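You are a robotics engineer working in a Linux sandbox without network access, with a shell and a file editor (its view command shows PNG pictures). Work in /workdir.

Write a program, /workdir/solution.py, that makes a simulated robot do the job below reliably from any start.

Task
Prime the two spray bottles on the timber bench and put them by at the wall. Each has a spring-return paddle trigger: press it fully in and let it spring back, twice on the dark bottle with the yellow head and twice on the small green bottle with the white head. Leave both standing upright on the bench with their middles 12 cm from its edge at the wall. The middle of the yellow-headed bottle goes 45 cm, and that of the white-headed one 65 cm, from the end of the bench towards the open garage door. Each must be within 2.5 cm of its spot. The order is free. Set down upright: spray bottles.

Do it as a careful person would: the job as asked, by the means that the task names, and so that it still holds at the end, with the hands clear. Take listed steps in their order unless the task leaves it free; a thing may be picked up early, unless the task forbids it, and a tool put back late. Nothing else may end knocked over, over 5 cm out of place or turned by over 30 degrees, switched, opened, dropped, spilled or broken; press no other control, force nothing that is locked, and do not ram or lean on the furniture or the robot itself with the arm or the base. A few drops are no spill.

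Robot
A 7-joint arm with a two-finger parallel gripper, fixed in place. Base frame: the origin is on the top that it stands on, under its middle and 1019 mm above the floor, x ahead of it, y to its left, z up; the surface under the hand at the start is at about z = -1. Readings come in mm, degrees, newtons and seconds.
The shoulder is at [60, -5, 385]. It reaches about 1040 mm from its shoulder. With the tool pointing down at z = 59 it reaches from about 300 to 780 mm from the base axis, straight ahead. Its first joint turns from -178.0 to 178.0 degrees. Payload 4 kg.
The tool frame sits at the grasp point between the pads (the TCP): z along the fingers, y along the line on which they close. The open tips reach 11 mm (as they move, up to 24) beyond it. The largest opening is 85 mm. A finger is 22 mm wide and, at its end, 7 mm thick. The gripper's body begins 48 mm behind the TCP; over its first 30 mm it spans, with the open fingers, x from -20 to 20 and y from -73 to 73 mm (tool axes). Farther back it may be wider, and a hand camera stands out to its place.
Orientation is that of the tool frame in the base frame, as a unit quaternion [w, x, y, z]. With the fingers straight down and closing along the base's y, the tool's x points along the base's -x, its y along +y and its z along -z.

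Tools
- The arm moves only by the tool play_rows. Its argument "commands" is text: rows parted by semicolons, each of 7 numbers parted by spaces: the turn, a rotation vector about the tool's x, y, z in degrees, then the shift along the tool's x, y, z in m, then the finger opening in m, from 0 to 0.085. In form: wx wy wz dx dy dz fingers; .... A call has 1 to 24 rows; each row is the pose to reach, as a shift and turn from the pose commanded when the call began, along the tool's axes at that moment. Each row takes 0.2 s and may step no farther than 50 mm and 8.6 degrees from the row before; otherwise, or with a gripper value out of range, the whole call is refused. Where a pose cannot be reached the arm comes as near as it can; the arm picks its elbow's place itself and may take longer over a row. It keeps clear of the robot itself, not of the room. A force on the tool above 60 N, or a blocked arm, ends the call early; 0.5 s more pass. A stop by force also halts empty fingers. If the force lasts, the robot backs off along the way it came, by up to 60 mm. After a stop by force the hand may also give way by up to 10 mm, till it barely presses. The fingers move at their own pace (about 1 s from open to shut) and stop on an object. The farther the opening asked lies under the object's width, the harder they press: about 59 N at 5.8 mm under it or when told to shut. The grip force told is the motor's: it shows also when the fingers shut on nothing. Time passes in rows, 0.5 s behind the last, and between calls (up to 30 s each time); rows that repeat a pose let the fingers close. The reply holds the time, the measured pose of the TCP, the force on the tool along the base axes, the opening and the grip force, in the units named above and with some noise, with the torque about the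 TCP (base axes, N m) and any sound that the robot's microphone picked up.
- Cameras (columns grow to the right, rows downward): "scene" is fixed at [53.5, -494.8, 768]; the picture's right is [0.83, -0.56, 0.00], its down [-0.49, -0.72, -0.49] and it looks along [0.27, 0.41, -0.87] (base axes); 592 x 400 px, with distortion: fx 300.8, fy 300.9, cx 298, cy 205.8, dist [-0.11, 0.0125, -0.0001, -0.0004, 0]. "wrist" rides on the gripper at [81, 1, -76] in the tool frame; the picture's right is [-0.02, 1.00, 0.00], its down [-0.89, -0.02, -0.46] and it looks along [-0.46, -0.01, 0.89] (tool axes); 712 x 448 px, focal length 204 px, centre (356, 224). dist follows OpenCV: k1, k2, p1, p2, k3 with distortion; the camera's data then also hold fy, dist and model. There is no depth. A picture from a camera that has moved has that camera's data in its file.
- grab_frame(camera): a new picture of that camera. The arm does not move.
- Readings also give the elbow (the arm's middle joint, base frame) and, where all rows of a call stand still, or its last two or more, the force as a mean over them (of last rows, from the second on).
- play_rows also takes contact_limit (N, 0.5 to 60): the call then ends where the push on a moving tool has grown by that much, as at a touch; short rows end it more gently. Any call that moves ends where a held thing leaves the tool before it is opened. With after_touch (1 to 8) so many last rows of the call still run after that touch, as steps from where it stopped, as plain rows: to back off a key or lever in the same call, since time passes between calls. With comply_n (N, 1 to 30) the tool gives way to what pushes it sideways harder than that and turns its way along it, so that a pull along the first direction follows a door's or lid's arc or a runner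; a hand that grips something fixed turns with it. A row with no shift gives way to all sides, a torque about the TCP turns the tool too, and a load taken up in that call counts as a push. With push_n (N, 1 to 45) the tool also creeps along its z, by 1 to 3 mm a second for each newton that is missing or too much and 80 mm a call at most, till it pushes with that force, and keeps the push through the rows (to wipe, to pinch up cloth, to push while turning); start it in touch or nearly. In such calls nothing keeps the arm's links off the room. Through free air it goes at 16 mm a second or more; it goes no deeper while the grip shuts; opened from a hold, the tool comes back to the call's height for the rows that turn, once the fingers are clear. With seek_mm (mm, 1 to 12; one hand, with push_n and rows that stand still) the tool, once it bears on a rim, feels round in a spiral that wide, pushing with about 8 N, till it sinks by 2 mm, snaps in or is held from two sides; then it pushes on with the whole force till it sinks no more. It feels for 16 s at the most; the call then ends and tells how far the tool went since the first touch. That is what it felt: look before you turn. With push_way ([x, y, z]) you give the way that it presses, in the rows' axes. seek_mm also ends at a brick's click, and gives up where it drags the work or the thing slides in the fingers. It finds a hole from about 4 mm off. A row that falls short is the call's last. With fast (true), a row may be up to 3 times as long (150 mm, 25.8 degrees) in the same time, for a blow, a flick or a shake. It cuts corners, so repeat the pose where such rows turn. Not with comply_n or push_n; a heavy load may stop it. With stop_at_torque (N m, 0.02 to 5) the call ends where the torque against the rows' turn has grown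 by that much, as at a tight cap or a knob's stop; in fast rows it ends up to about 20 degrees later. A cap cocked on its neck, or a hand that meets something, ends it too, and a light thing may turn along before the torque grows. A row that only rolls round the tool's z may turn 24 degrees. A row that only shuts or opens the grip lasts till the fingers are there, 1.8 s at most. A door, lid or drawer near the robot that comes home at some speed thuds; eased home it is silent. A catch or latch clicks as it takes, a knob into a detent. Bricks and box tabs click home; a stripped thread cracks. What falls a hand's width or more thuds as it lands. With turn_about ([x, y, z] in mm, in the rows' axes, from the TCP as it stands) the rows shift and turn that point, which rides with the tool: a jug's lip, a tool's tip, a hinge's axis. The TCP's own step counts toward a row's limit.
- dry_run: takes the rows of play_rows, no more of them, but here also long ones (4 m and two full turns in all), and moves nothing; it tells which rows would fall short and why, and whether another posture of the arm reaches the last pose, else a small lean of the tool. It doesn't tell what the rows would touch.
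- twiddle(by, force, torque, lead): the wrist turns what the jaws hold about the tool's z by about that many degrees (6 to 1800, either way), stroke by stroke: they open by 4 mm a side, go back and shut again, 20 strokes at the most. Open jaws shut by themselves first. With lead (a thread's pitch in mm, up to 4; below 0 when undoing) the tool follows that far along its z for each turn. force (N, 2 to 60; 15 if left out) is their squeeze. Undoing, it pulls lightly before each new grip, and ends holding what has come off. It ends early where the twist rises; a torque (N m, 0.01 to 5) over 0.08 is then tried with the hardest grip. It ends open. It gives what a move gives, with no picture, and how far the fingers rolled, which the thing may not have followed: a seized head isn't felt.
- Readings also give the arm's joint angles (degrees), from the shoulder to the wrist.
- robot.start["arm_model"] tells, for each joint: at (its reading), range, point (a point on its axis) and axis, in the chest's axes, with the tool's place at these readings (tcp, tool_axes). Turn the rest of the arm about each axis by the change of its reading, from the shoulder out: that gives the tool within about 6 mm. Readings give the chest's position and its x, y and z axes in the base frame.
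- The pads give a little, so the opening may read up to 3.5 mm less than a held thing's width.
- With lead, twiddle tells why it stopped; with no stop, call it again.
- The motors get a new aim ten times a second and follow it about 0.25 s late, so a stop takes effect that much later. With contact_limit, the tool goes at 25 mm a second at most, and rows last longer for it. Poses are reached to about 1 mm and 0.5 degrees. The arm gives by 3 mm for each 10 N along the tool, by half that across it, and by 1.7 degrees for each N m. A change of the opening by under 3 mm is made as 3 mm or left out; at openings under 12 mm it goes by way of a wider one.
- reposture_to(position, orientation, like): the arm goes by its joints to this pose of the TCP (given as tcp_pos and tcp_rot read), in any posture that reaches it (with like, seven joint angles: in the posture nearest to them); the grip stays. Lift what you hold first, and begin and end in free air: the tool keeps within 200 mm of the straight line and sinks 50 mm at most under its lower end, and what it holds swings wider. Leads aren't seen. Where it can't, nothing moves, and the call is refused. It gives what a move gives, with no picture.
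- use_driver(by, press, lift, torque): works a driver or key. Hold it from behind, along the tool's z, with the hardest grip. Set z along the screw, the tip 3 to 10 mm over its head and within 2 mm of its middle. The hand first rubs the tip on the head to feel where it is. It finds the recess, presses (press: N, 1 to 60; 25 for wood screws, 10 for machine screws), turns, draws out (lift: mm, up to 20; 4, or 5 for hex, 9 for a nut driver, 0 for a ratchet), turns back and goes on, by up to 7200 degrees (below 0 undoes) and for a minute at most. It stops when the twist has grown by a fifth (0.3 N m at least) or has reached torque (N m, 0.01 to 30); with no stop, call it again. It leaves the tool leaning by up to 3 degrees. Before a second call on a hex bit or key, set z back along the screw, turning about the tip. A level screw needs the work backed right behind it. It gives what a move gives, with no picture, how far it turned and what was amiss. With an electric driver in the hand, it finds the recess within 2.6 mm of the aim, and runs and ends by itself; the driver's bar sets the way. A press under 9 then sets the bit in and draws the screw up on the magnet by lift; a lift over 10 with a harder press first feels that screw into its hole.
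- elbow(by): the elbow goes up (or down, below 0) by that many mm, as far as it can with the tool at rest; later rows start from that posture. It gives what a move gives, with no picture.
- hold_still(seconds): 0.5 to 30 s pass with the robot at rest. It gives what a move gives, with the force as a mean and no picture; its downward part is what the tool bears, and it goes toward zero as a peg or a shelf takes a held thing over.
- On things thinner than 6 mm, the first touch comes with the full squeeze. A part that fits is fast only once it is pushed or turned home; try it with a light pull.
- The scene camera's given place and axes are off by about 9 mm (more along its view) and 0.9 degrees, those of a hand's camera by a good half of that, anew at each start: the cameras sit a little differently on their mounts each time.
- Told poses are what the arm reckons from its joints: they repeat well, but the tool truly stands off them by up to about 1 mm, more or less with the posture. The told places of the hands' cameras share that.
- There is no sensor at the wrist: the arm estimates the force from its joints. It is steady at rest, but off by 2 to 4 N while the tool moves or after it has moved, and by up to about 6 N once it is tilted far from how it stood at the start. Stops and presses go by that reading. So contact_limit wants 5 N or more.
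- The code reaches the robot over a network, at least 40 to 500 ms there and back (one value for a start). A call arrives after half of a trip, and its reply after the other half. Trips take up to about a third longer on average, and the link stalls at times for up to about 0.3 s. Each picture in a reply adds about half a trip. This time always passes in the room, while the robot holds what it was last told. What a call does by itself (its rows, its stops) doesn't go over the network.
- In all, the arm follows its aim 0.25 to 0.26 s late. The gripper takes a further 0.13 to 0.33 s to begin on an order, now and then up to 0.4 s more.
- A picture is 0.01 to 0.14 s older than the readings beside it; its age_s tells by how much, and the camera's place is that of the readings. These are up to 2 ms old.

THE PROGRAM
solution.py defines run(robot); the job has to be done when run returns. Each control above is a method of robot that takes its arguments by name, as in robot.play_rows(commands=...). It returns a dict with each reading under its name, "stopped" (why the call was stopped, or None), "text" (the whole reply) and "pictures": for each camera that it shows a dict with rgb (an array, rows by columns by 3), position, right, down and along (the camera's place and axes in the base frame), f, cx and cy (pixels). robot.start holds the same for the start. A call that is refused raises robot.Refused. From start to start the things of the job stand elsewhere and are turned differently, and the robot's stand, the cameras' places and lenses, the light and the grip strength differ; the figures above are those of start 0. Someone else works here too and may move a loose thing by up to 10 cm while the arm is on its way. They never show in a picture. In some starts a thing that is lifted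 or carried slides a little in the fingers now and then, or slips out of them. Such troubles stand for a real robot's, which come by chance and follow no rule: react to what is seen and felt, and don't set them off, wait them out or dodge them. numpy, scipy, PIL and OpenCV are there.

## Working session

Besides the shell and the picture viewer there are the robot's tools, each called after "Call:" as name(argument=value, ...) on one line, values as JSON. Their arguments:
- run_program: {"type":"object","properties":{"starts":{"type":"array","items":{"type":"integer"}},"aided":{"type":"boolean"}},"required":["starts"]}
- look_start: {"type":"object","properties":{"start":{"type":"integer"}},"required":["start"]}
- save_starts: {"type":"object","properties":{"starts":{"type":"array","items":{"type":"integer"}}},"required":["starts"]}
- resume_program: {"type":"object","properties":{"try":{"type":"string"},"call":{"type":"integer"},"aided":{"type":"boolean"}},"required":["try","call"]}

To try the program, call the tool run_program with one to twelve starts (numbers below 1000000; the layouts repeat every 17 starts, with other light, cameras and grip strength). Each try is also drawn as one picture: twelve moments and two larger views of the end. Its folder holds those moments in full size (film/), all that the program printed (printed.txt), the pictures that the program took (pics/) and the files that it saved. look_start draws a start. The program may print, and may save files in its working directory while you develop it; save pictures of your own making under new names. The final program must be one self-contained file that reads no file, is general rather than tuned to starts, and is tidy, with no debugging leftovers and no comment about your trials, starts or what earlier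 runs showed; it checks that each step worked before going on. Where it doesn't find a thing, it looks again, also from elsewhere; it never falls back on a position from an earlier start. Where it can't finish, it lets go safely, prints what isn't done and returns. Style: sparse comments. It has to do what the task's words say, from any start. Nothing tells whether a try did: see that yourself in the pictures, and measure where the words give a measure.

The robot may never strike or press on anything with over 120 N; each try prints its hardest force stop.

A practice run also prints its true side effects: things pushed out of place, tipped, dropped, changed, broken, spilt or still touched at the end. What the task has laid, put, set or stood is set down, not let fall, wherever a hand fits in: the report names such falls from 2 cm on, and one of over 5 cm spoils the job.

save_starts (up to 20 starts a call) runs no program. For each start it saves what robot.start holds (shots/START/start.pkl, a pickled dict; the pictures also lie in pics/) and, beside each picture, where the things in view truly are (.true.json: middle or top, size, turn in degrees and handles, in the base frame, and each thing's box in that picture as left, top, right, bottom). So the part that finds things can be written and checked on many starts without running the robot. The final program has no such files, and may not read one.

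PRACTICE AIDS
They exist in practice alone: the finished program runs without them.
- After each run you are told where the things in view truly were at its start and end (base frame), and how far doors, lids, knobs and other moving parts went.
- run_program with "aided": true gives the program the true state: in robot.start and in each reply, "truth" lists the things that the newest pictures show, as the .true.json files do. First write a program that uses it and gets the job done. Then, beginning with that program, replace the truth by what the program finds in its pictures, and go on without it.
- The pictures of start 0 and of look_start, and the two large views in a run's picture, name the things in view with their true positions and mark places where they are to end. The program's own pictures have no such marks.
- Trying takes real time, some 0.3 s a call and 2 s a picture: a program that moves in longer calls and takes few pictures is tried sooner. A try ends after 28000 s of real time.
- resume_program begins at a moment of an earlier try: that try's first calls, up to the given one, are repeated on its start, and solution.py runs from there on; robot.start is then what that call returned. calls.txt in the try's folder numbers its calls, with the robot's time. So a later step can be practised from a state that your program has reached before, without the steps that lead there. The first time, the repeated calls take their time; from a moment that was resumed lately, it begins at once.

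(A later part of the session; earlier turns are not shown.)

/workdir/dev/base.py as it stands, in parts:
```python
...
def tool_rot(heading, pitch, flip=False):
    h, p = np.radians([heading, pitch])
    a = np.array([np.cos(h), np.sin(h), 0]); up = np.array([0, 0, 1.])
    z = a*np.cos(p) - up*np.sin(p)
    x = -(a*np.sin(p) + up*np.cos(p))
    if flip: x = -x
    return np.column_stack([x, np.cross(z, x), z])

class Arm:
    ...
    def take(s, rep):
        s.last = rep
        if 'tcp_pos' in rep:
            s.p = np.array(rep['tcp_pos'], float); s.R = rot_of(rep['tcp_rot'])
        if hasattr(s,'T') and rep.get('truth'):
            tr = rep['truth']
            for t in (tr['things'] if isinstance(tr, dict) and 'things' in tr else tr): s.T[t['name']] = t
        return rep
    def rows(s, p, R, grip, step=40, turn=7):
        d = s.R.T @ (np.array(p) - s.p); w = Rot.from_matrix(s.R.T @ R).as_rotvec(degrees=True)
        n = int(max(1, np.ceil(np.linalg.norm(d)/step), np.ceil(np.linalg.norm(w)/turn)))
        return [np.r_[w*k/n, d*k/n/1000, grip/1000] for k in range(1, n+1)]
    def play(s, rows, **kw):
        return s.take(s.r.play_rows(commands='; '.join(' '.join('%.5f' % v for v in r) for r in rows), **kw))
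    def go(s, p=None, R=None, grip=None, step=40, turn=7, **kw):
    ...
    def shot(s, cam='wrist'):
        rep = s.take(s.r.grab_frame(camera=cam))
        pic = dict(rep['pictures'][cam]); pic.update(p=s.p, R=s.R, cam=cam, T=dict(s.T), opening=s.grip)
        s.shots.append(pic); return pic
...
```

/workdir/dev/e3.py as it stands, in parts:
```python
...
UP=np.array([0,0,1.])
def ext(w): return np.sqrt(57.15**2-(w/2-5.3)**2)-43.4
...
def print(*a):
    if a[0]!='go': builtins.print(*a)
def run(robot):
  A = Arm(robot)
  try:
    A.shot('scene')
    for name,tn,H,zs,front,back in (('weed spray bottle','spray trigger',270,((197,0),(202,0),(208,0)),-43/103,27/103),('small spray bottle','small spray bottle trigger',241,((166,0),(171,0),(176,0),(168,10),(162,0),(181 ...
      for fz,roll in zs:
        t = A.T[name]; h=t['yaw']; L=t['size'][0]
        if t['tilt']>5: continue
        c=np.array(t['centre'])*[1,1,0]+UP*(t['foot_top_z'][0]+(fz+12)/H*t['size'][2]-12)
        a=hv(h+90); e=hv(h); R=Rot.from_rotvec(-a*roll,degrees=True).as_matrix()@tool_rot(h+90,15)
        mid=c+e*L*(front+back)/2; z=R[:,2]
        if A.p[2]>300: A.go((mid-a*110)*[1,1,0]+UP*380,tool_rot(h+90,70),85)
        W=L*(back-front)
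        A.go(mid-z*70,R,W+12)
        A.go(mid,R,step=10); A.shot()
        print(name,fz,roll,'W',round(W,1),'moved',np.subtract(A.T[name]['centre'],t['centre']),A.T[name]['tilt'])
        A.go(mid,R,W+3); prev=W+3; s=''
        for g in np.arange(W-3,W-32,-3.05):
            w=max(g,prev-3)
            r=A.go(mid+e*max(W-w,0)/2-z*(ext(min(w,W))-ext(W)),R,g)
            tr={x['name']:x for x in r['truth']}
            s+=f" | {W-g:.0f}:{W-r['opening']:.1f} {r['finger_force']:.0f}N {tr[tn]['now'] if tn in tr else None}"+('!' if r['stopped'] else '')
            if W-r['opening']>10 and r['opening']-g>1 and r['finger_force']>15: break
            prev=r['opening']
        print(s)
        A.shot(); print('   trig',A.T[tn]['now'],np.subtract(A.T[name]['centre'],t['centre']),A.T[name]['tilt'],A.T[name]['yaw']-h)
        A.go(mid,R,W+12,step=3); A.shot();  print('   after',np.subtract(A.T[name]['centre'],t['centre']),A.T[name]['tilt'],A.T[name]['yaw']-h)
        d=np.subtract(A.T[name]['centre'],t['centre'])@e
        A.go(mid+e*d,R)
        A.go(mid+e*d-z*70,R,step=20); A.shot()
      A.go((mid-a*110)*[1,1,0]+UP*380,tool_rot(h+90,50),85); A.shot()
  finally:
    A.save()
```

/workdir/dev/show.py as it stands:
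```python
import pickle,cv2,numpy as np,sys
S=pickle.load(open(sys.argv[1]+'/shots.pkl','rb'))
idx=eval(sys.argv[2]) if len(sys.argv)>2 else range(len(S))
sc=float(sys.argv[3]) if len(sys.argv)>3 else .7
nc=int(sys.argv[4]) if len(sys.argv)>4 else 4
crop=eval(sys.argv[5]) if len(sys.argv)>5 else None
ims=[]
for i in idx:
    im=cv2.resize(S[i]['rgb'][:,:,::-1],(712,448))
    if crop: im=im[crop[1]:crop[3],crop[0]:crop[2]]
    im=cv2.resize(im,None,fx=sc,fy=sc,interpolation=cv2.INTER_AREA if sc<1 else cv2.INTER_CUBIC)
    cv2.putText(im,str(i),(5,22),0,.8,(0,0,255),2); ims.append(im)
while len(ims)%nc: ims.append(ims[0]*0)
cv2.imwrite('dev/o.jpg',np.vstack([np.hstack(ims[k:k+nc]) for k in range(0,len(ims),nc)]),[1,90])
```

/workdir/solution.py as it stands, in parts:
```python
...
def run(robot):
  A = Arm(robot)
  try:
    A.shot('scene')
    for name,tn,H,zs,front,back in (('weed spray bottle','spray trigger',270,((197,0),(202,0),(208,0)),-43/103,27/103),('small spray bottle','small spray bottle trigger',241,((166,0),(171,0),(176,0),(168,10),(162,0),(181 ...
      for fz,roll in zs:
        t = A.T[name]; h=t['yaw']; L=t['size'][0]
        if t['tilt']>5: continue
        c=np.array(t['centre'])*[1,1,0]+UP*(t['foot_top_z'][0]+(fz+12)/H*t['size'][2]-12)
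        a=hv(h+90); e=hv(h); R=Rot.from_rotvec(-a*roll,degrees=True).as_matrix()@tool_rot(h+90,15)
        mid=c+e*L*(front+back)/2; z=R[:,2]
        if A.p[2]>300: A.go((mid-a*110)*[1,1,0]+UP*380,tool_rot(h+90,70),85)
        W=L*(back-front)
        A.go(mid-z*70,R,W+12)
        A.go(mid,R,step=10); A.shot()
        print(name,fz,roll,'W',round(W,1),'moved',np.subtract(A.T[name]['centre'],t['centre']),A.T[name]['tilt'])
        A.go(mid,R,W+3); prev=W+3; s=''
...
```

Call:
resume_program(try="runs/006_start8", call=52, aided=true)

```text
start 8: the program ran to its end; ended at 284 s after 155 calls; force stops 0; side effects: plant mister was dropped, not set down; small spray bottle was let fall 9 cm into its place; picture: runs/007_start8/film.png
truly, at the start (base frame, mm): spray trigger middle [802.0, 88.0, 212.0], turned to -0.0 degrees (shut 0.0, open 24.0); small spray bottle trigger middle [531.0, -7.0, 170.0], turned to -0.0 degrees (shut 0.0, open 20.0); weed spray bottle middle [831.0, 70.0, 132.0], turned -32.0 degrees; timber bench top top [415.0, 41.0, -3.0], turned 0.0 degrees; small spray bottle middle [562.0, -7.0, 105.0], turned 0.0 degrees; sander switch middle [688.0, -149.0, 117.0], slid to 0.0 (shut 0.0, open 12.0); orbital sander middle [749.0, -109.0, 75.0], turned -8.0 degrees; sander pad middle [701.0, -101.0, 4.0], turned to 0.0 degrees (shut 0.0, open 360.0)
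truly, at the end (base frame, mm): spray trigger middle [644.0, 201.0, 212.0], turned to -0.0 degrees (shut 0.0, open 24.0); small spray bottle trigger middle [528.0, 110.0, 171.0], turned to -0.0 degrees (shut 0.0, open 20.0); weed spray bottle middle [676.0, 191.0, 132.0], turned -18.0 degrees; timber bench top top [415.0, 41.0, -3.0], turned 0.0 degrees; small spray bottle middle [557.0, 121.0, 105.0], turned 18.0 degrees; sander switch middle [688.0, -149.0, 117.0], slid to 0.0 (shut 0.0, open 12.0); orbital sander middle [749.0, -109.0, 75.0], turned -8.0 degrees
truly, parts that move: spray trigger turns from 0 (shut) to 24 (open) degrees: -0 at the start, -0 to 24 on the way, -0 at the end; small spray bottle trigger turns from 0 (shut) to 20 (open) degrees: -0 at the start, -0 to 20 on the way, -0 at the end; sander switch slides from 0 (shut) to 12 (open) mm: 0 at the start, 0 to 0 on the way, 0 at the end; sander pad turns from 0 (shut) to 360 (open) degrees: 0 at the start, 0 to 0 on the way, 0 at the end
weed spray bottle 197 0 W 69.3 moved [0. 0. 0.] 0
 | 3:2.8 2N 1.3 | 6:7.2 4N 6.2 | 9:9.6 4N 8.9 | 12:12.2 5N 11.6 | 15:15.7 6N 15.1 | 18:18.1 10N 18.8 | 21:20.8 13N 23.0 | 24:21.4 38N 24.0
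   trig 24.0 [3. 0. 0.] 0 0.0
   after [ 8. -3.  0.] 0 -1.0
weed spray bottle 202 0 W 69.3 moved [0. 0. 0.] 0
 | 3:2.8 2N 1.5 | 6:7.2 4N 6.2 | 9:9.6 4N 9.0 | 12:12.2 5N 11.5 | 15:15.7 6N 15.2 | 18:18.1 13N 18.6 | 21:20.5 76N 24.0 | 24:20.5 41N 24.0
   trig 24.0 [ 4. -3.  0.] 0 -2.0
   after [ 6. -4.  0.] 0 0.0
weed spray bottle 208 0 W 69.3 moved [0. 0. 0.] 0
 | 3:2.5 1N -0.0 | 6:7.8 4N 6.0 | 9:8.1 2N 6.2 | 12:12.9 6N 12.0 | 15:15.2 7N 14.7 | 18:16.9 15N 16.9
   trig 20.8 [ 2. -1.  0.] 0 -1.0
   after [ 5. -3.  0.] 0 -2.0
small spray bottle 166 0 W 65.3 moved [0. 0. 0.] 0
 | 3:2.9 2N -0.0 | 6:6.5 8N 6.1 | 9:8.5 8N 9.5 | 12:12.4 9N 15.9 | 15:14.5 9N 18.9 | 18:17.4 77N 20.0 | 21:17.7 52N 20.0
   trig 20.0 [-3. -3.  4.] 7 3.0
   after [-6. -4.  0.] 0 2.0
small spray bottle 171 0 W 65.3 moved [0. 0. 0.] 0
 | 3:2.1 5N 0.1 | 6:6.8 9N 9.0 | 9:8.9 9N 12.7 | 12:12.4 8N 14.1 | 15:15.0 9N 17.0 | 18:16.8 24N 20.0
   trig 20.0 [-7. -2.  6.] 10 4.0
   after [ 0. -1.  0.] 0 2.0
small spray bottle 176 0 W 65.3 moved [0. 0. 0.] 0
 | 3:3.8 9N 4.1 | 6:5.6 8N 8.5 | 9:7.3 13N 12.3 | 12:11.2 16N 20.0 | 15:10.9 52N 20.0
   trig 20.0 [3. 0. 1.] 1 0.0
   after [ 5. -1.  0.] 0 0.0
small spray bottle 168 10 W 65.3 moved [0. 0. 0.] 0
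 | 3:2.6 4N -0.0 | 6:7.3 7N 7.4 | 9:8.9 7N 9.5 | 12:12.9 8N 15.6 | 15:15.0 8N 18.7 | 18:15.7 25N 20.0
   trig 20.0 [0. 0. 1.] 1 0.0
   after [6. 1. 0.] 1 0.0
small spray bottle 162 0 W 65.3 moved [0. 0. 0.] 0
 | 3:2.6 0N -0.0 | 6:6.8 4N 1.3! | 9:8.9 5N 4.3 | 12:13.3 6N 9.9 | 15:15.7 7N 12.8 | 18:18.9 8N 17.2 | 21:20.9 9N 20.0 | 24:22.5 19N 20.0
   trig 20.0 [ 2. -4.  3.] 6 4.0
   after [ 11. -10.   1.] 2 18.0
small spray bottle 181 0 W 65.3 moved [3. 0. 0.] 0
 | 3:3.8 8N 5.5 | 6:5.6 10N 9.3 | 9:9.4 12N 16.9 | 12:10.6 22N 20.0
   trig 20.0 [2. 0. 1.] 1 10.0
   after [4. 1. 0.] 0 8.0
```

```bash
cd /workdir; python3 dev/show.py runs/007_start8 "[22,23,24,25,26,27,28,29,34,35,36,37]" .7 4 "(130,100,580,448)"
```

```text
(no output)
```

View /workdir/dev/o.jpg

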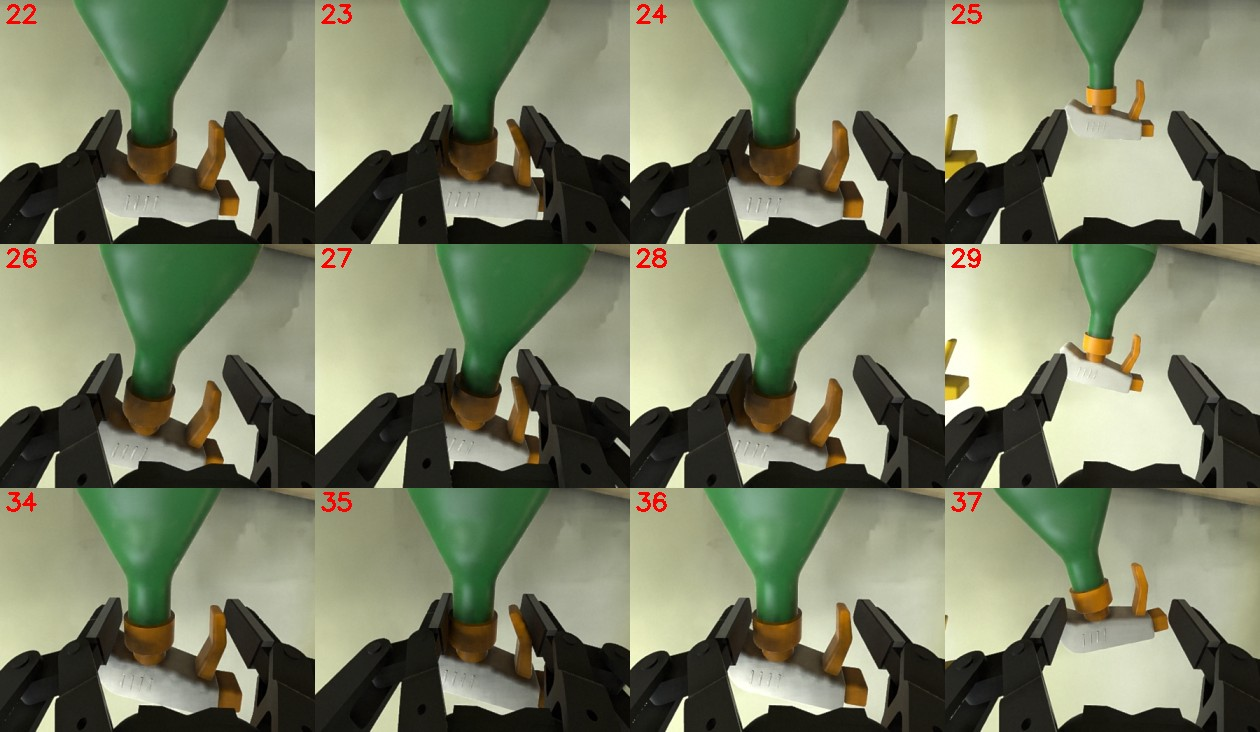

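```bash
cd /workdir; python3 - <<'E'
s=open('dev/e3.py').read()
s=s.replace("((197,0),(202,0),(208,0))","((194,0),(198,0),(203,0))").replace("((166,0),(171,0),(176,0),(168,10),(162,0),(181,0))","((177,0),(174,0),(180,0),(177,0))")
s=s.replace("A.go(mid-z*70,R,W+12)\n        A.go(mid,R,step=10)","low=UP*(10 if H<250 else 0)\n        A.go(mid-a*70-low,R,85)\n        A.go(mid-low,R,step=10)")
s=s.replace("A.go(mid,R,W+3); prev","A.go(mid-low,R,W+3); A.go(mid,R,W+3); prev")
s=s.replace("if W-r['opening']>10 and r['opening']-g>1 and r['finger_force']>15: break","if W-r['opening']>8 and r['opening']-g>1.5 and r['finger_force']>22: break")
s=s.replace("A.go(mid,R,W+12,step=3); A.shot();","""w0=r['opening']; ws=list(np.arange(w0+2,W+6,3.05)); rows=[]
        for wa,wb in zip([w0]+ws,ws+ws[-1:]):
            rows.append(A.rows(mid+e*max(W-wa,0)/2-z*(ext(min(wa,W))-ext(W)),R,wb)[-1])
        A.grip=ws[-1]; r=A.play(rows); A.shot();""")
s=s.replace("A.go(mid+e*d,R)\n        A.go(mid+e*d-z*70,R,step=20); A.shot()","A.go(mid+e*d-low,R); A.go(mid+e*d-low,R,85)\n        A.go(mid+e*d-a*70-low,R,step=20); A.shot();  print('   out',np.subtract(A.T[name]['centre'],t['centre']),A.T[name]['tilt'],A.T[name]['yaw']-h)")
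s=s.replace("print(s)","print(s[-62:])")
open('dev/e3.py','w').write(s)
E
cat dev/base.py dev/e3.py > solution.py
```

```text
(no output)
```

Call:
resume_program(try="runs/006_start8", call=52, aided=true)

```text
start 8: the program ran to its end; ended at 254 s after 135 calls; force stops 0; side effects: none; picture: runs/008_start8/film.png
truly, at the start (base frame, mm): spray trigger middle [802.0, 88.0, 212.0], turned to -0.0 degrees (shut 0.0, open 24.0); small spray bottle trigger middle [531.0, -7.0, 170.0], turned to -0.0 degrees (shut 0.0, open 20.0); weed spray bottle middle [831.0, 70.0, 132.0], turned -32.0 degrees; timber bench top top [415.0, 41.0, -3.0], turned 0.0 degrees; small spray bottle middle [562.0, -7.0, 105.0], turned 0.0 degrees; sander switch middle [688.0, -149.0, 117.0], slid to 0.0 (shut 0.0, open 12.0); orbital sander middle [749.0, -109.0, 75.0], turned -8.0 degrees; sander pad middle [701.0, -101.0, 4.0], turned to 0.0 degrees (shut 0.0, open 360.0)
truly, at the end (base frame, mm): spray trigger middle [633.0, 204.0, 212.0], turned to -0.0 degrees (shut 0.0, open 24.0); small spray bottle trigger middle [428.0, 197.0, 170.0], turned to -0.0 degrees (shut 0.0, open 20.0); weed spray bottle middle [665.0, 193.0, 132.0], turned -18.0 degrees; timber bench top top [415.0, 41.0, -3.0], turned 0.0 degrees; small spray bottle middle [459.0, 197.0, 105.0], turned 1.0 degrees; sander switch middle [688.0, -149.0, 117.0], slid to 0.0 (shut 0.0, open 12.0)
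truly, parts that move: spray trigger turns from 0 (shut) to 24 (open) degrees: -0 at the start, -0 to 24 on the way, -0 at the end; small spray bottle trigger turns from 0 (shut) to 20 (open) degrees: -0 at the start, -0 to 20 on the way, -0 at the end; sander switch slides from 0 (shut) to 12 (open) mm: 0 at the start, 0 to 0 on the way, 0 at the end; sander pad turns from 0 (shut) to 360 (open) degrees: 0 at the start, 0 to 0 on the way, 0 at the end
weed spray bottle 194 0 W 69.3 moved [0. 0. 0.] 0
 15.6 | 18:18.5 10N 19.1 | 21:21.4 11N 23.2 | 24:22.0 28N 24.0
   trig 24.0 [ 2. -1.  0.] 1 -1.0
   after [-3.  0.  0.] 0 0.0
   out [-3.  0.  0.] 0 0.0
weed spray bottle 198 0 W 69.3 moved [0. 0. 0.] 0
N 13.7 | 18:13.4 5N 12.9 | 21:21.4 22N 24.0 | 24:21.4 36N 24.0
   trig 24.0 [ 3. -1.  0.] 0 -1.0
   after [ 5. -4.  0.] 0 -1.0
   out [ 6. -5.  0.] 0 -1.0
weed spray bottle 203 0 W 69.3 moved [0. 0. 0.] 0
N 15.8 | 18:17.6 12N 18.5 | 21:16.1 5N 15.7 | 24:20.2 44N 24.0
   trig 24.0 [ 3. -1.  0.] 0 -2.0
   after [ 5. -2.  0.] 0 -2.0
   out [ 5. -3.  0.] 0 -2.0
small spray bottle 177 0 W 65.3 moved [0. 0. 0.] 0
 11N 11.3 | 9:8.9 11N 15.0 | 12:1.7 4N -0.0 | 15:10.9 47N 20.0
   trig 20.0 [0. 1. 0.] 0 -1.0
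   after [1. 0. 0.] 0 0.0
   out [1. 0. 0.] 0 0.0
small spray bottle 174 0 W 65.3 moved [0. 0. 0.] 0
10N 9.4 | 9:8.2 11N 12.9 | 12:12.1 20N 20.0 | 15:12.4 32N 20.0
   trig 20.0 [ 1. -1.  2.] 3 1.0
   after [-4. -2.  1.] 1 1.0
   out [-6. -2.  0.] 0 1.0
small spray bottle 180 0 W 65.3 moved [0. 0. 0.] 0
1N 11.2 | 9:8.5 12N 14.5 | 12:10.9 22N 20.0 | 15:10.9 53N 20.0
   trig 20.0 [2. 0. 1.] 1 0.0
   after [4. 0. 0.] 0 0.0
   out [4. 0. 0.] 0 0.0
small spray bottle 177 0 W 65.3 moved [0. 0. 0.] 0
1N 11.0 | 9:8.5 12N 14.5 | 12:10.9 87N 20.0 | 15:10.9 56N 20.0
   trig 20.0 [4. 0. 0.] 0 -1.0
   after [ 3. -1.  0.] 0 0.0
   out [ 4. -1.  0.] 0 0.0
```

Call:
resume_program(try="runs/006_start4", call=52, aided=true)

```text
start 4: the program ran to its end; ended at 243 s after 139 calls; force stops 0; side effects: none; picture: runs/009_start4/film.png
truly, at the start (base frame, mm): spray trigger middle [683.0, 126.0, 206.0], turned to -0.0 degrees (shut 0.0, open 24.0); small spray bottle trigger middle [524.0, 41.0, 176.0], turned to -0.0 degrees (shut 0.0, open 20.0); weed spray bottle middle [712.0, 112.0, 127.0], turned -26.0 degrees; timber bench top top [368.0, 33.0, -4.0], turned 0.0 degrees; small spray bottle middle [557.0, 41.0, 108.0], turned 0.0 degrees; sander switch middle [642.0, -154.0, 116.0], slid to 0.0 (shut 0.0, open 12.0); orbital sander middle [703.0, -113.0, 74.0], turned -8.0 degrees; sander pad middle [655.0, -107.0, 2.0], turned to 0.0 degrees (shut 0.0, open 360.0)
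truly, at the end (base frame, mm): spray trigger middle [580.0, 205.0, 206.0], turned to -0.0 degrees (shut 0.0, open 24.0); small spray bottle trigger middle [389.0, 187.0, 176.0], turned to -0.0 degrees (shut 0.0, open 20.0); weed spray bottle middle [611.0, 196.0, 127.0], turned -17.0 degrees; timber bench top top [368.0, 33.0, -4.0], turned 0.0 degrees; small spray bottle middle [422.0, 186.0, 108.0], turned -1.0 degrees; sander switch middle [642.0, -154.0, 116.0], slid to 0.0 (shut 0.0, open 12.0)
truly, parts that move: spray trigger turns from 0 (shut) to 24 (open) degrees: -0 at the start, -0 to 24 on the way, -0 at the end; small spray bottle trigger turns from 0 (shut) to 20 (open) degrees: -0 at the start, -0 to 20 on the way, -0 at the end; sander switch slides from 0 (shut) to 12 (open) mm: 0 at the start, 0 to 0 on the way, 0 at the end; sander pad turns from 0 (shut) to 360 (open) degrees: 0 at the start, 0 to 0 on the way, 0 at the end
weed spray bottle 194 0 W 66.6 moved [0. 0. 0.] 0
 18.4 | 21:21.1 13N 23.9 | 24:21.4 17N 24.0 | 27:21.4 45N 24.0
   trig 24.0 [2. 0. 1.] 1 -1.0
   after [-1.  1.  0.] 0 0.0
   out [-1.  1.  0.] 0 0.0
weed spray bottle 198 0 W 66.6 moved [0. 0. 0.] 0
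N 16.6 | 18:15.4 6N 15.9 | 21:17.4 12N 18.6 | 24:20.1 23N 24.0
   trig 24.0 [2. 0. 0.] 0 -1.0
   after [ 1. -1.  0.] 0 -1.0
   out [ 1. -1.  0.] 0 -1.0
weed spray bottle 203 0 W 66.6 moved [0. 0. 0.] 0
 8N 16.5 | 18:7.9 2N 7.8 | 21:19.7 19N 24.0 | 24:19.7 27N 24.0
   trig 24.0 [ 2. -1.  1.] 1 0.0
   after [1. 1. 0.] 0 0.0
   out [1. 1. 0.] 0 0.0
small spray bottle 177 0 W 69.2 moved [0. 0. 0.] 0
 14.3 | 12:11.1 13N 19.0 | 15:12.1 19N 20.0 | 18:12.1 44N 20.0
   trig 20.0 [ 0. -1.  3.] 3 -1.0
   after [ 3. -1.  0.] 0 -1.0
   out [ 3. -1.  0.] 0 -1.0
small spray bottle 174 0 W 69.2 moved [0. 0. 0.] 0
 11.0 | 12:12.4 38N 20.0 | 15:12.4 21N 20.0 | 18:12.4 36N 20.0
   trig 20.0 [ 1. -1.  2.] 2 0.0
   after [ 2. -2.  0.] 0 1.0
   out [ 2. -2.  0.] 0 1.0
small spray bottle 180 0 W 69.2 moved [0. 0. 0.] 0
.9 8N 2.0 | 9:7.5 17N 11.4 | 12:1.5 3N -0.0 | 15:11.4 23N 20.0
   trig 20.0 [-1.  0.  1.] 1 -1.0
   after [ 5. -2.  0.] 0 -1.0
   out [ 5. -2.  0.] 0 -1.0
small spray bottle 177 0 W 69.2 moved [0. 0. 0.] 0
 14.1 | 12:10.5 17N 17.5 | 15:11.4 21N 20.0 | 18:11.4 43N 20.0
   trig 20.0 [3. 1. 1.] 1 -1.0
   after [ 2. -1.  0.] 0 0.0
   out [ 2. -1.  0.] 0 0.0
```

```bash
cd /workdir; cat > dev/e4.py <<'E'
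def hv(deg): return np.array([np.cos(np.radians(deg)), np.sin(np.radians(deg)), 0])
UP=np.array([0,0,1.])
def ext(w): return np.sqrt(57.15**2-(w/2-5.3)**2)-43.4
import builtins
def print(*a):
    if a[0]!='go': builtins.print(*a)
def run(robot):
    A = Arm(robot)
    A.shot('scene')
    def series(tn,n):
        out=[]
        for i in range(n):
            r=robot.dry_run(commands='0 0 0 0 0 0 0.05')
            if 'truth' not in r: r=robot.hold_still(seconds=.5)
            out+=[round(x['now']) for x in r['truth'] if x['name']==tn]
        return ' '.join(map(str,out))
    print('x',robot.dry_run(commands='0 0 0 0 0 0 0.05; 0 0 0 0 0 0.9 0.05')['text'])
    for name,tn,H,fz,tr,front,back in (('weed spray bottle','spray trigger',270,198,21,-43/103,27/103),('small spray bottle','small spray bottle trigger',241,178,11,-37/98,27/98)):
      for mode in ('mid','edge','one','one','one','ramp','ramp'):
        t = A.T[name]; h=t['yaw']; L=t['size'][0]
        c=np.array(t['centre'])*[1,1,0]+UP*(t['foot_top_z'][0]+(fz+12)/H*t['size'][2]-12)
        a=hv(h+90); e=hv(h); R=tool_rot(h+90,15)
        mid=c+e*L*(front+back)/2; z=R[:,2]
        W=L*(back-front); low=UP*(10 if H<250 else 0)
        P=lambda w: mid+e*np.clip(W-w,0,tr)/2-z*(ext(np.clip(w,W-tr,W))-ext(W))
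        if A.p[2]>300:
            A.go((mid-a*110)*[1,1,0]+UP*380,tool_rot(h+90,70),85)
            A.go(mid-a*70-low,R,85)
            A.go(mid-low,R,step=10); A.shot()
        A.go(mid-low,R,W+5); A.go(mid,R,W+5)
        g=W-tr-dict(mid=-3,edge=.5).get(mode,4)
        if mode=='ramp':
            ws=list(np.linspace(W,g,int((W-g)/3.1)+1))
            rows=[A.rows(P(wa),R,wb)[-1] for wa,wb in zip([W]+ws,ws+ws[-1:])]
        else:
            rows=[A.rows(P(w),R,g)[-1] for w in (W,max(g,W-10),g,g)]
        A.grip=g; r=A.play(rows)
        print(mode,round(W-g,1),round(W-r['opening'],1),r['finger_force'],r['stopped'],'|',series(tn,25 if mode in('mid','edge') else 4),'|',np.subtract(A.T[name]['centre'],t['centre']),A.T[name]['tilt'])
        w0=r['opening']
        if mode=='one':
            rows=[A.rows(P(w),R,W+5)[-1] for w in (w0,w0+12,W,W)]
        else:
            ws=list(np.linspace(w0+2,W+5,int((W+3-w0)/3.1)+1))
            rows=[A.rows(P(wa),R,wb)[-1] for wa,wb in zip([w0]+ws,ws+ws[-1:])]
        A.grip=W+5; r=A.play(rows); A.take(robot.hold_still(seconds=1.5))
        print('   after',np.subtract(A.T[name]['centre'],t['centre']),A.T[name]['tilt'],A.T[name]['yaw']-h,A.T[tn]['now'])
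      d=np.subtract(A.T[name]['centre'],t['centre'])@e
      A.go(mid+e*d-low,R); A.go(mid+e*d-low,R,85)
      A.go(mid+e*d-a*70-low,R,step=20)
      A.go((mid-a*110)*[1,1,0]+UP*380,tool_rot(h+90,50),85); A.shot()
E
cat dev/base.py dev/e4.py > solution.py
```

```text
(no output)
```

Call:
resume_program(try="runs/006_start8", call=52, aided=true)

```text
start 8: the program ran to its end; ended at 270 s after 230 calls; force stops 0; side effects: none; picture: runs/010_start8/film.png
truly, at the start (base frame, mm): spray trigger middle [802.0, 88.0, 212.0], turned to -0.0 degrees (shut 0.0, open 24.0); small spray bottle trigger middle [531.0, -7.0, 170.0], turned to -0.0 degrees (shut 0.0, open 20.0); weed spray bottle middle [831.0, 70.0, 132.0], turned -32.0 degrees; timber bench top top [415.0, 41.0, -3.0], turned 0.0 degrees; small spray bottle middle [562.0, -7.0, 105.0], turned 0.0 degrees; sander switch middle [688.0, -149.0, 117.0], slid to 0.0 (shut 0.0, open 12.0); orbital sander middle [749.0, -109.0, 75.0], turned -8.0 degrees; sander pad middle [701.0, -101.0, 4.0], turned to 0.0 degrees (shut 0.0, open 360.0)
truly, at the end (base frame, mm): spray trigger middle [664.0, 193.0, 212.0], turned to -0.0 degrees (shut 0.0, open 24.0); small spray bottle trigger middle [453.0, 197.0, 170.0], turned to -0.0 degrees (shut 0.0, open 20.0); weed spray bottle middle [695.0, 182.0, 132.0], turned -20.0 degrees; timber bench top top [415.0, 41.0, -3.0], turned 0.0 degrees; small spray bottle middle [484.0, 195.0, 105.0], turned -5.0 degrees; sander switch middle [688.0, -149.0, 117.0], slid to 0.0 (shut 0.0, open 12.0)
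truly, parts that move: spray trigger turns from 0 (shut) to 24 (open) degrees: -0 at the start, -0 to 24 on the way, -0 at the end; small spray bottle trigger turns from 0 (shut) to 20 (open) degrees: -0 at the start, -0 to 20 on the way, -0 at the end; sander switch slides from 0 (shut) to 12 (open) mm: 0 at the start, 0 to 0 on the way, 0 at the end; sander pad turns from 0 (shut) to 360 (open) degrees: 0 at the start, 0 to 0 on the way, 0 at the end
x would fall short: row 2 (row 2: joint 4 at its end (1 is at the shoulder); short by 402.0 mm and 0.0 degrees; no clear posture reaches the last pose from here)
mid 18.0 18.5 9.3 None | 17 17 17 17 17 17 17 17 17 17 17 17 17 17 17 17 17 17 17 17 17 17 17 17 17 | [1. 2. 1.] 2
   after [ 6. -1.  0.] 0 -1.0 -0.0
edge 21.5 12.9 7.5 None | 21 24 24 24 24 24 24 24 24 24 24 24 24 24 24 24 24 24 24 24 24 24 24 24 24 | [ 7. -4.  0.] 0
   after [ 5. -3.  0.] 0 0.0 -0.0
one 25.0 21.4 44.2 None | 24 24 24 24 | [ 1. -1.  0.] 1
   after [ 6. -1.  0.] 1 -1.0 -0.0
one 25.0 21.4 45.2 None | 24 24 24 24 | [2. 0. 0.] 0
   after [ 5. -1.  0.] 0 0.0 -0.0
one 25.0 21.4 45.1 None | 24 24 24 24 | [2. 0. 0.] 0
   after [ 5. -4.  0.] 0 -1.0 -0.0
ramp 25.0 21.4 50.3 None | 24 24 24 24 | [ 1. -1.  0.] 0
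   after [ 5. -5.  0.] 0 -1.0 -0.0
ramp 25.0 21.4 50.2 None | 24 24 24 24 | [1. 0. 0.] 0
   after [ 5. -3.  0.] 1 -1.0 -0.0
mid 8.0 10.0 13.3 None | 18 18 18 18 18 18 18 18 18 18 18 18 18 18 18 18 18 18 18 18 18 18 18 18 18 | [1. 0. 0.] 1
   after [0. 0. 0.] 0 -1.0 -0.0
edge 11.5 10.9 14.3 None | 20 20 20 20 20 20 20 20 20 20 20 20 20 20 20 20 20 20 20 20 20 20 20 20 20 | [1. 0. 1.] 1
   after [5. 0. 0.] 0 -1.0 -0.0
one 15.0 10.9 44.2 None | 20 20 20 20 | [1. 0. 1.] 1
   after [ 4. -1.  0.] 0 0.0 -0.0
one 15.0 10.9 47.3 None | 20 20 20 20 | [1. 0. 1.] 1
   after [ 3. -1.  0.] 0 0.0 -0.0
one 15.0 10.9 44.1 None | 20 20 20 20 | [1. 0. 1.] 1
   after [ 5. -1.  0.] 0 -1.0 -0.0
ramp 15.0 10.9 48.5 None | 20 20 20 20 | [2. 0. 1.] 1
   after [ 5. -2.  0.] 0 -1.0 -0.0
ramp 15.0 10.9 52.1 None | 20 20 20 20 | [1. 1. 1.] 1
   after [5. 0. 0.] 0 -1.0 -0.0
```

```bash
cd /workdir; python3 -c "import cv2,scipy,numpy;print(cv2.__version__,scipy.__version__,numpy.__version__)"; mkdir -p src; cat > src/a_head.py <<'E'
"""Stand two spray bottles at the wall of the bench and prime each with two trigger strokes.

Lengths are in mm and angles in degrees, in the base frame unless said otherwise.
"""
import itertools
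from dataclasses import dataclass, replace

import cv2
import numpy as np
from scipy import ndimage
from scipy.optimize import least_squares
from scipy.sparse import coo_matrix
from scipy.sparse.csgraph import dijkstra
from scipy.spatial.transform import Rotation

UP = np.array([0.0, 0.0, 1.0])
FLAT = np.array([1.0, 1.0, 0.0])


class Setback(Exception):
    """A step did not work."""


def level(heading):
    return np.array([np.cos(np.radians(heading)), np.sin(np.radians(heading)), 0.0])


def turn(vector):
    return Rotation.from_rotvec(vector, degrees=True).as_matrix()


def turn_between(a, b):
    return Rotation.from_matrix(a.T @ b).as_rotvec(degrees=True)


def wrap(angle, period=360):
    return (angle + period / 2) % period - period / 2


def aim(heading, pitch, camera_below=False):
    """Tool axes for fingers that point along heading, pitch degrees below the horizontal."""
    p = np.radians(pitch)
    z = level(heading) * np.cos(p) - UP * np.sin(p)
    x = (level(heading) * np.sin(p) + UP * np.cos(p)) * (-1 if camera_below else 1)
    return np.column_stack([x, np.cross(z, x), z])


def finger_reach(opening):
    """How far the fingertips stand beyond the TCP; they swing on links."""
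    return np.sqrt(57.15 ** 2 - (opening / 2 - 5.3) ** 2) - 32.4


E
cat > src/b_view.py <<'E'
# ---------------------------------------------------------------- pictures

class View:
    """A picture of the hand camera; mount corrects the camera's told place."""

    def __init__(self, picture, tcp, axes, opening, mount):
        self.picture, self.tcp, self.axes, self.opening = picture, tcp, axes, opening
        self.rgb = np.ascontiguousarray(picture["rgb"], np.uint8)
        self.smooth = cv2.GaussianBlur(self.rgb.astype(np.float32), (0, 0), 0.7)
        self.focal = np.array([picture["f"], picture.get("fy", picture["f"])])
        self.centre = np.array([picture["cx"], picture["cy"]]) - 0.5
        self.set_mount(mount)
        self.clear = self.past_hand()

    def set_mount(self, mount):
        told = np.column_stack([self.picture[k] for k in ("right", "down", "along")])
        self.origin = self.picture["position"] + told @ mount[:3]
        self.frame = told @ turn(mount[3:])

    def depth(self, points):
        return (points - self.origin) @ self.frame[:, 2]

    def project(self, points):
        local = (points - self.origin) @ self.frame
        return local[..., :2] / np.maximum(local[..., 2:], 1.0) * self.focal + self.centre

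    def rays(self, pixels):
        flat = (pixels - self.centre) / self.focal
        rays = np.concatenate([flat, np.ones_like(flat[..., :1])], -1) @ self.frame.T
        return rays / np.linalg.norm(rays, axis=-1, keepdims=True)

    def on_level(self, pixels, height):
        rays = self.rays(pixels)
        return self.origin + rays * (height - self.origin[2]) / np.minimum(rays[..., 2:], -1e-3)

    def past_hand(self):
        """Mask of the pixels that the gripper does not cover."""
        half, tip = self.opening / 2, finger_reach(self.opening)
        pad = [(12, half - 1, tip + 1), (12, half + 13, tip + 1), (12, half - 1, tip - 38), (12, half + 17, tip - 38)]
        link = [(15, half + 3, tip - 34), (15, half + 34, tip - 42), (21, half + 2, tip - 42),
                (21, 4, -66), (21, 76, -80)]
        palm = [(22, 0, -56), (22, 38, -56), (40, 0, -82), (34, 38, -82)]
        mask = np.ones(self.rgb.shape[:2], np.uint8)
        for part, side in itertools.product((pad, link, palm), (1, -1)):
            corners = np.vstack([np.array(part) * [x, side, 1] for x in (1, -1)])
            pixels = self.project(self.tcp + corners @ self.axes.T)
            cv2.fillConvexPoly(mask, cv2.convexHull(np.clip(pixels, -9000, 9000).astype(np.int32)), 0)
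        return cv2.erode(mask, np.ones((7, 7), np.uint8), borderValue=0)


def sample(image, pixels):
    """Image values at pixels (rows by columns by 2); zero outside."""
    pixels = np.clip(pixels, -9, 9000).astype(np.float32)
    return cv2.remap(image.astype(np.float32, copy=False), pixels[..., 0], pixels[..., 1], cv2.INTER_LINEAR)


def closest_approach(a, b, pixels_a, pixels_b):
    """Points where pairs of sight lines meet, and by how many pixels they miss."""
    u, v, base = a.rays(pixels_a), b.rays(pixels_b), b.origin - a.origin
    normal = np.cross(u, v)
    size = np.linalg.norm(normal, axis=1) + 1e-9
    along_u = np.sum(np.cross(base, v) * normal, 1) / size ** 2
    along_v = np.sum(np.cross(base, u) * normal, 1) / size ** 2
    miss = normal @ base / size / (np.hypot(along_u, along_v) + 1e-6) * a.focal[0]
    return (a.origin + u * along_u[:, None] + b.origin + v * along_v[:, None]) / 2, miss


def calibrate(views):
    """The camera's mount error and the bench height, from features seen in several views."""
    sift = cv2.SIFT_create(2500, contrastThreshold=0.012, enable_precise_upscale=True)
    found = []
    for view in views:
        mask = cv2.erode(view.clear, np.ones((21, 21), np.uint8))
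        keys, codes = sift.detectAndCompute(cv2.cvtColor(view.rgb, cv2.COLOR_RGB2GRAY), mask)
        if len(keys) > 1:
            found.append((view, np.array([k.pt for k in keys]), np.sqrt(codes / codes.sum(1, keepdims=True))))
    pairs = []
    for (a, at_a, codes_a), (b, at_b, codes_b) in itertools.combinations(found, 2):
        matches = [m for m, n in cv2.BFMatcher().knnMatch(codes_a, codes_b, k=2) if m.distance < 0.8 * n.distance]
        pairs.append((a, b, at_a[[m.queryIdx for m in matches]], at_b[[m.trainIdx for m in matches]]))

    def misses(mount, used):
        for view in views:
            view.set_mount(mount)
        return np.concatenate([closest_approach(*pair)[1] for pair in used] + [mount / [8, 8, 8, 1, 1, 1]])

    mount = np.zeros(6)
    for gate in (12, 3, 1.5):
        used = []
        for a, b, at_a, at_b in pairs:
            points, miss = closest_approach(a, b, at_a, at_b)
            good = (abs(miss) < gate) & (a.depth(points) > 130) & (b.depth(points) > 130)
            used.append((a, b, at_a[good], at_b[good]))
        if sum(len(pair[2]) for pair in used) < 60:
            raise Setback("too few features to calibrate the hand camera")
        mount = least_squares(misses, mount, args=(used,), loss="cauchy", f_scale=gate / 4).x
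        misses(mount, used)
    for view in views:
        view.clear = view.past_hand()
    points = np.vstack([closest_approach(*pair)[0] for pair in used])
    heights = points[np.all(abs(points - [600, 40, 0]) < [480, 320, 30], axis=1), 2]
    if len(heights) < 10:
        raise Setback("the bench top was not seen")
    return mount, np.median(heights[abs(heights - np.median(heights)) < 6])


E
cat > dev/load.py <<'E'
import glob,pickle,time,sys
exec(''.join(open(f).read() for f in sorted(glob.glob('/workdir/src/*.py'))))
def mk(s,mount=np.zeros(6)):
    v=View(s,s['p'],s['R'],s['opening'],mount); v.T=s.get('T'); v.tag=s.get('tag'); return v
E
cat > dev/t1.py <<'E'
exec(open('dev/load.py').read())
cal={}
for r in sorted(glob.glob('runs/006*')):
    S=pickle.load(open(r+'/shots.pkl','rb')); V=[mk(s) for s in S if s['tag']=='survey']
    t=time.time(); m,z=calibrate(V); print(r,m.round(2),round(z,1),S[7]['T']['timber bench top']['top'][2],round(time.time()-t,1))
    m2,z2=calibrate([mk(s) for s in S[:8] if s is not S[3] and s is not S[6]]); print('     ',(m2-m).round(2),round(z2,1))
    cal[r]=(m,z)
pickle.dump(cal,open('dev/cal.pkl','wb'))
ims=[]
for i in (0,9):
    v=mk(S[i],m); im=v.rgb[:,:,::-1].copy(); im[v.clear==0,2]=160; ims.append(im)
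cv2.imwrite('dev/o.jpg',np.hstack(ims))
E
python3 dev/t1.py
```

```text
4.12.0 1.16.1 2.3.5
runs/006_start0 [-4.42  6.31 -4.71  0.38  0.03  0.  ] 1.2 -1.0 1.0
      [ 0.11 -0.93 -0.28 -0.12 -0.01  0.02] 0.4
runs/006_start1 [-0.04  4.38 -1.53  0.43 -0.02  0.37] -1.7 -4.0 1.9
      [ 0.01 -1.14  0.56 -0.01 -0.01 -0.02] -6.4
runs/006_start2 [ 7.14 -3.8   4.4   0.38 -0.32  0.02] -7.1 -7.0 0.8
      [ 0.07  0.5   0.32  0.1  -0.02 -0.03] -8.6
runs/006_start4 [ 4.04  4.45  7.96  0.37  0.04 -0.17] -4.1 -4.0 0.9
      [ 0.15  0.08 -0.17  0.   -0.01 -0.01] -4.4
runs/006_start5 [-2.48  1.04 -1.15 -0.08  0.39  0.19] -5.2 -6.0 0.8
      [-0.15  0.7  -0.89  0.05  0.   -0.01] -6.5
runs/006_start8 [-2.5   4.22  7.11 -0.12  0.07 -0.32] -3.1 -3.0 0.9
      [-0.17 -0.4   0.18 -0.03  0.01 -0.02] -3.4
```

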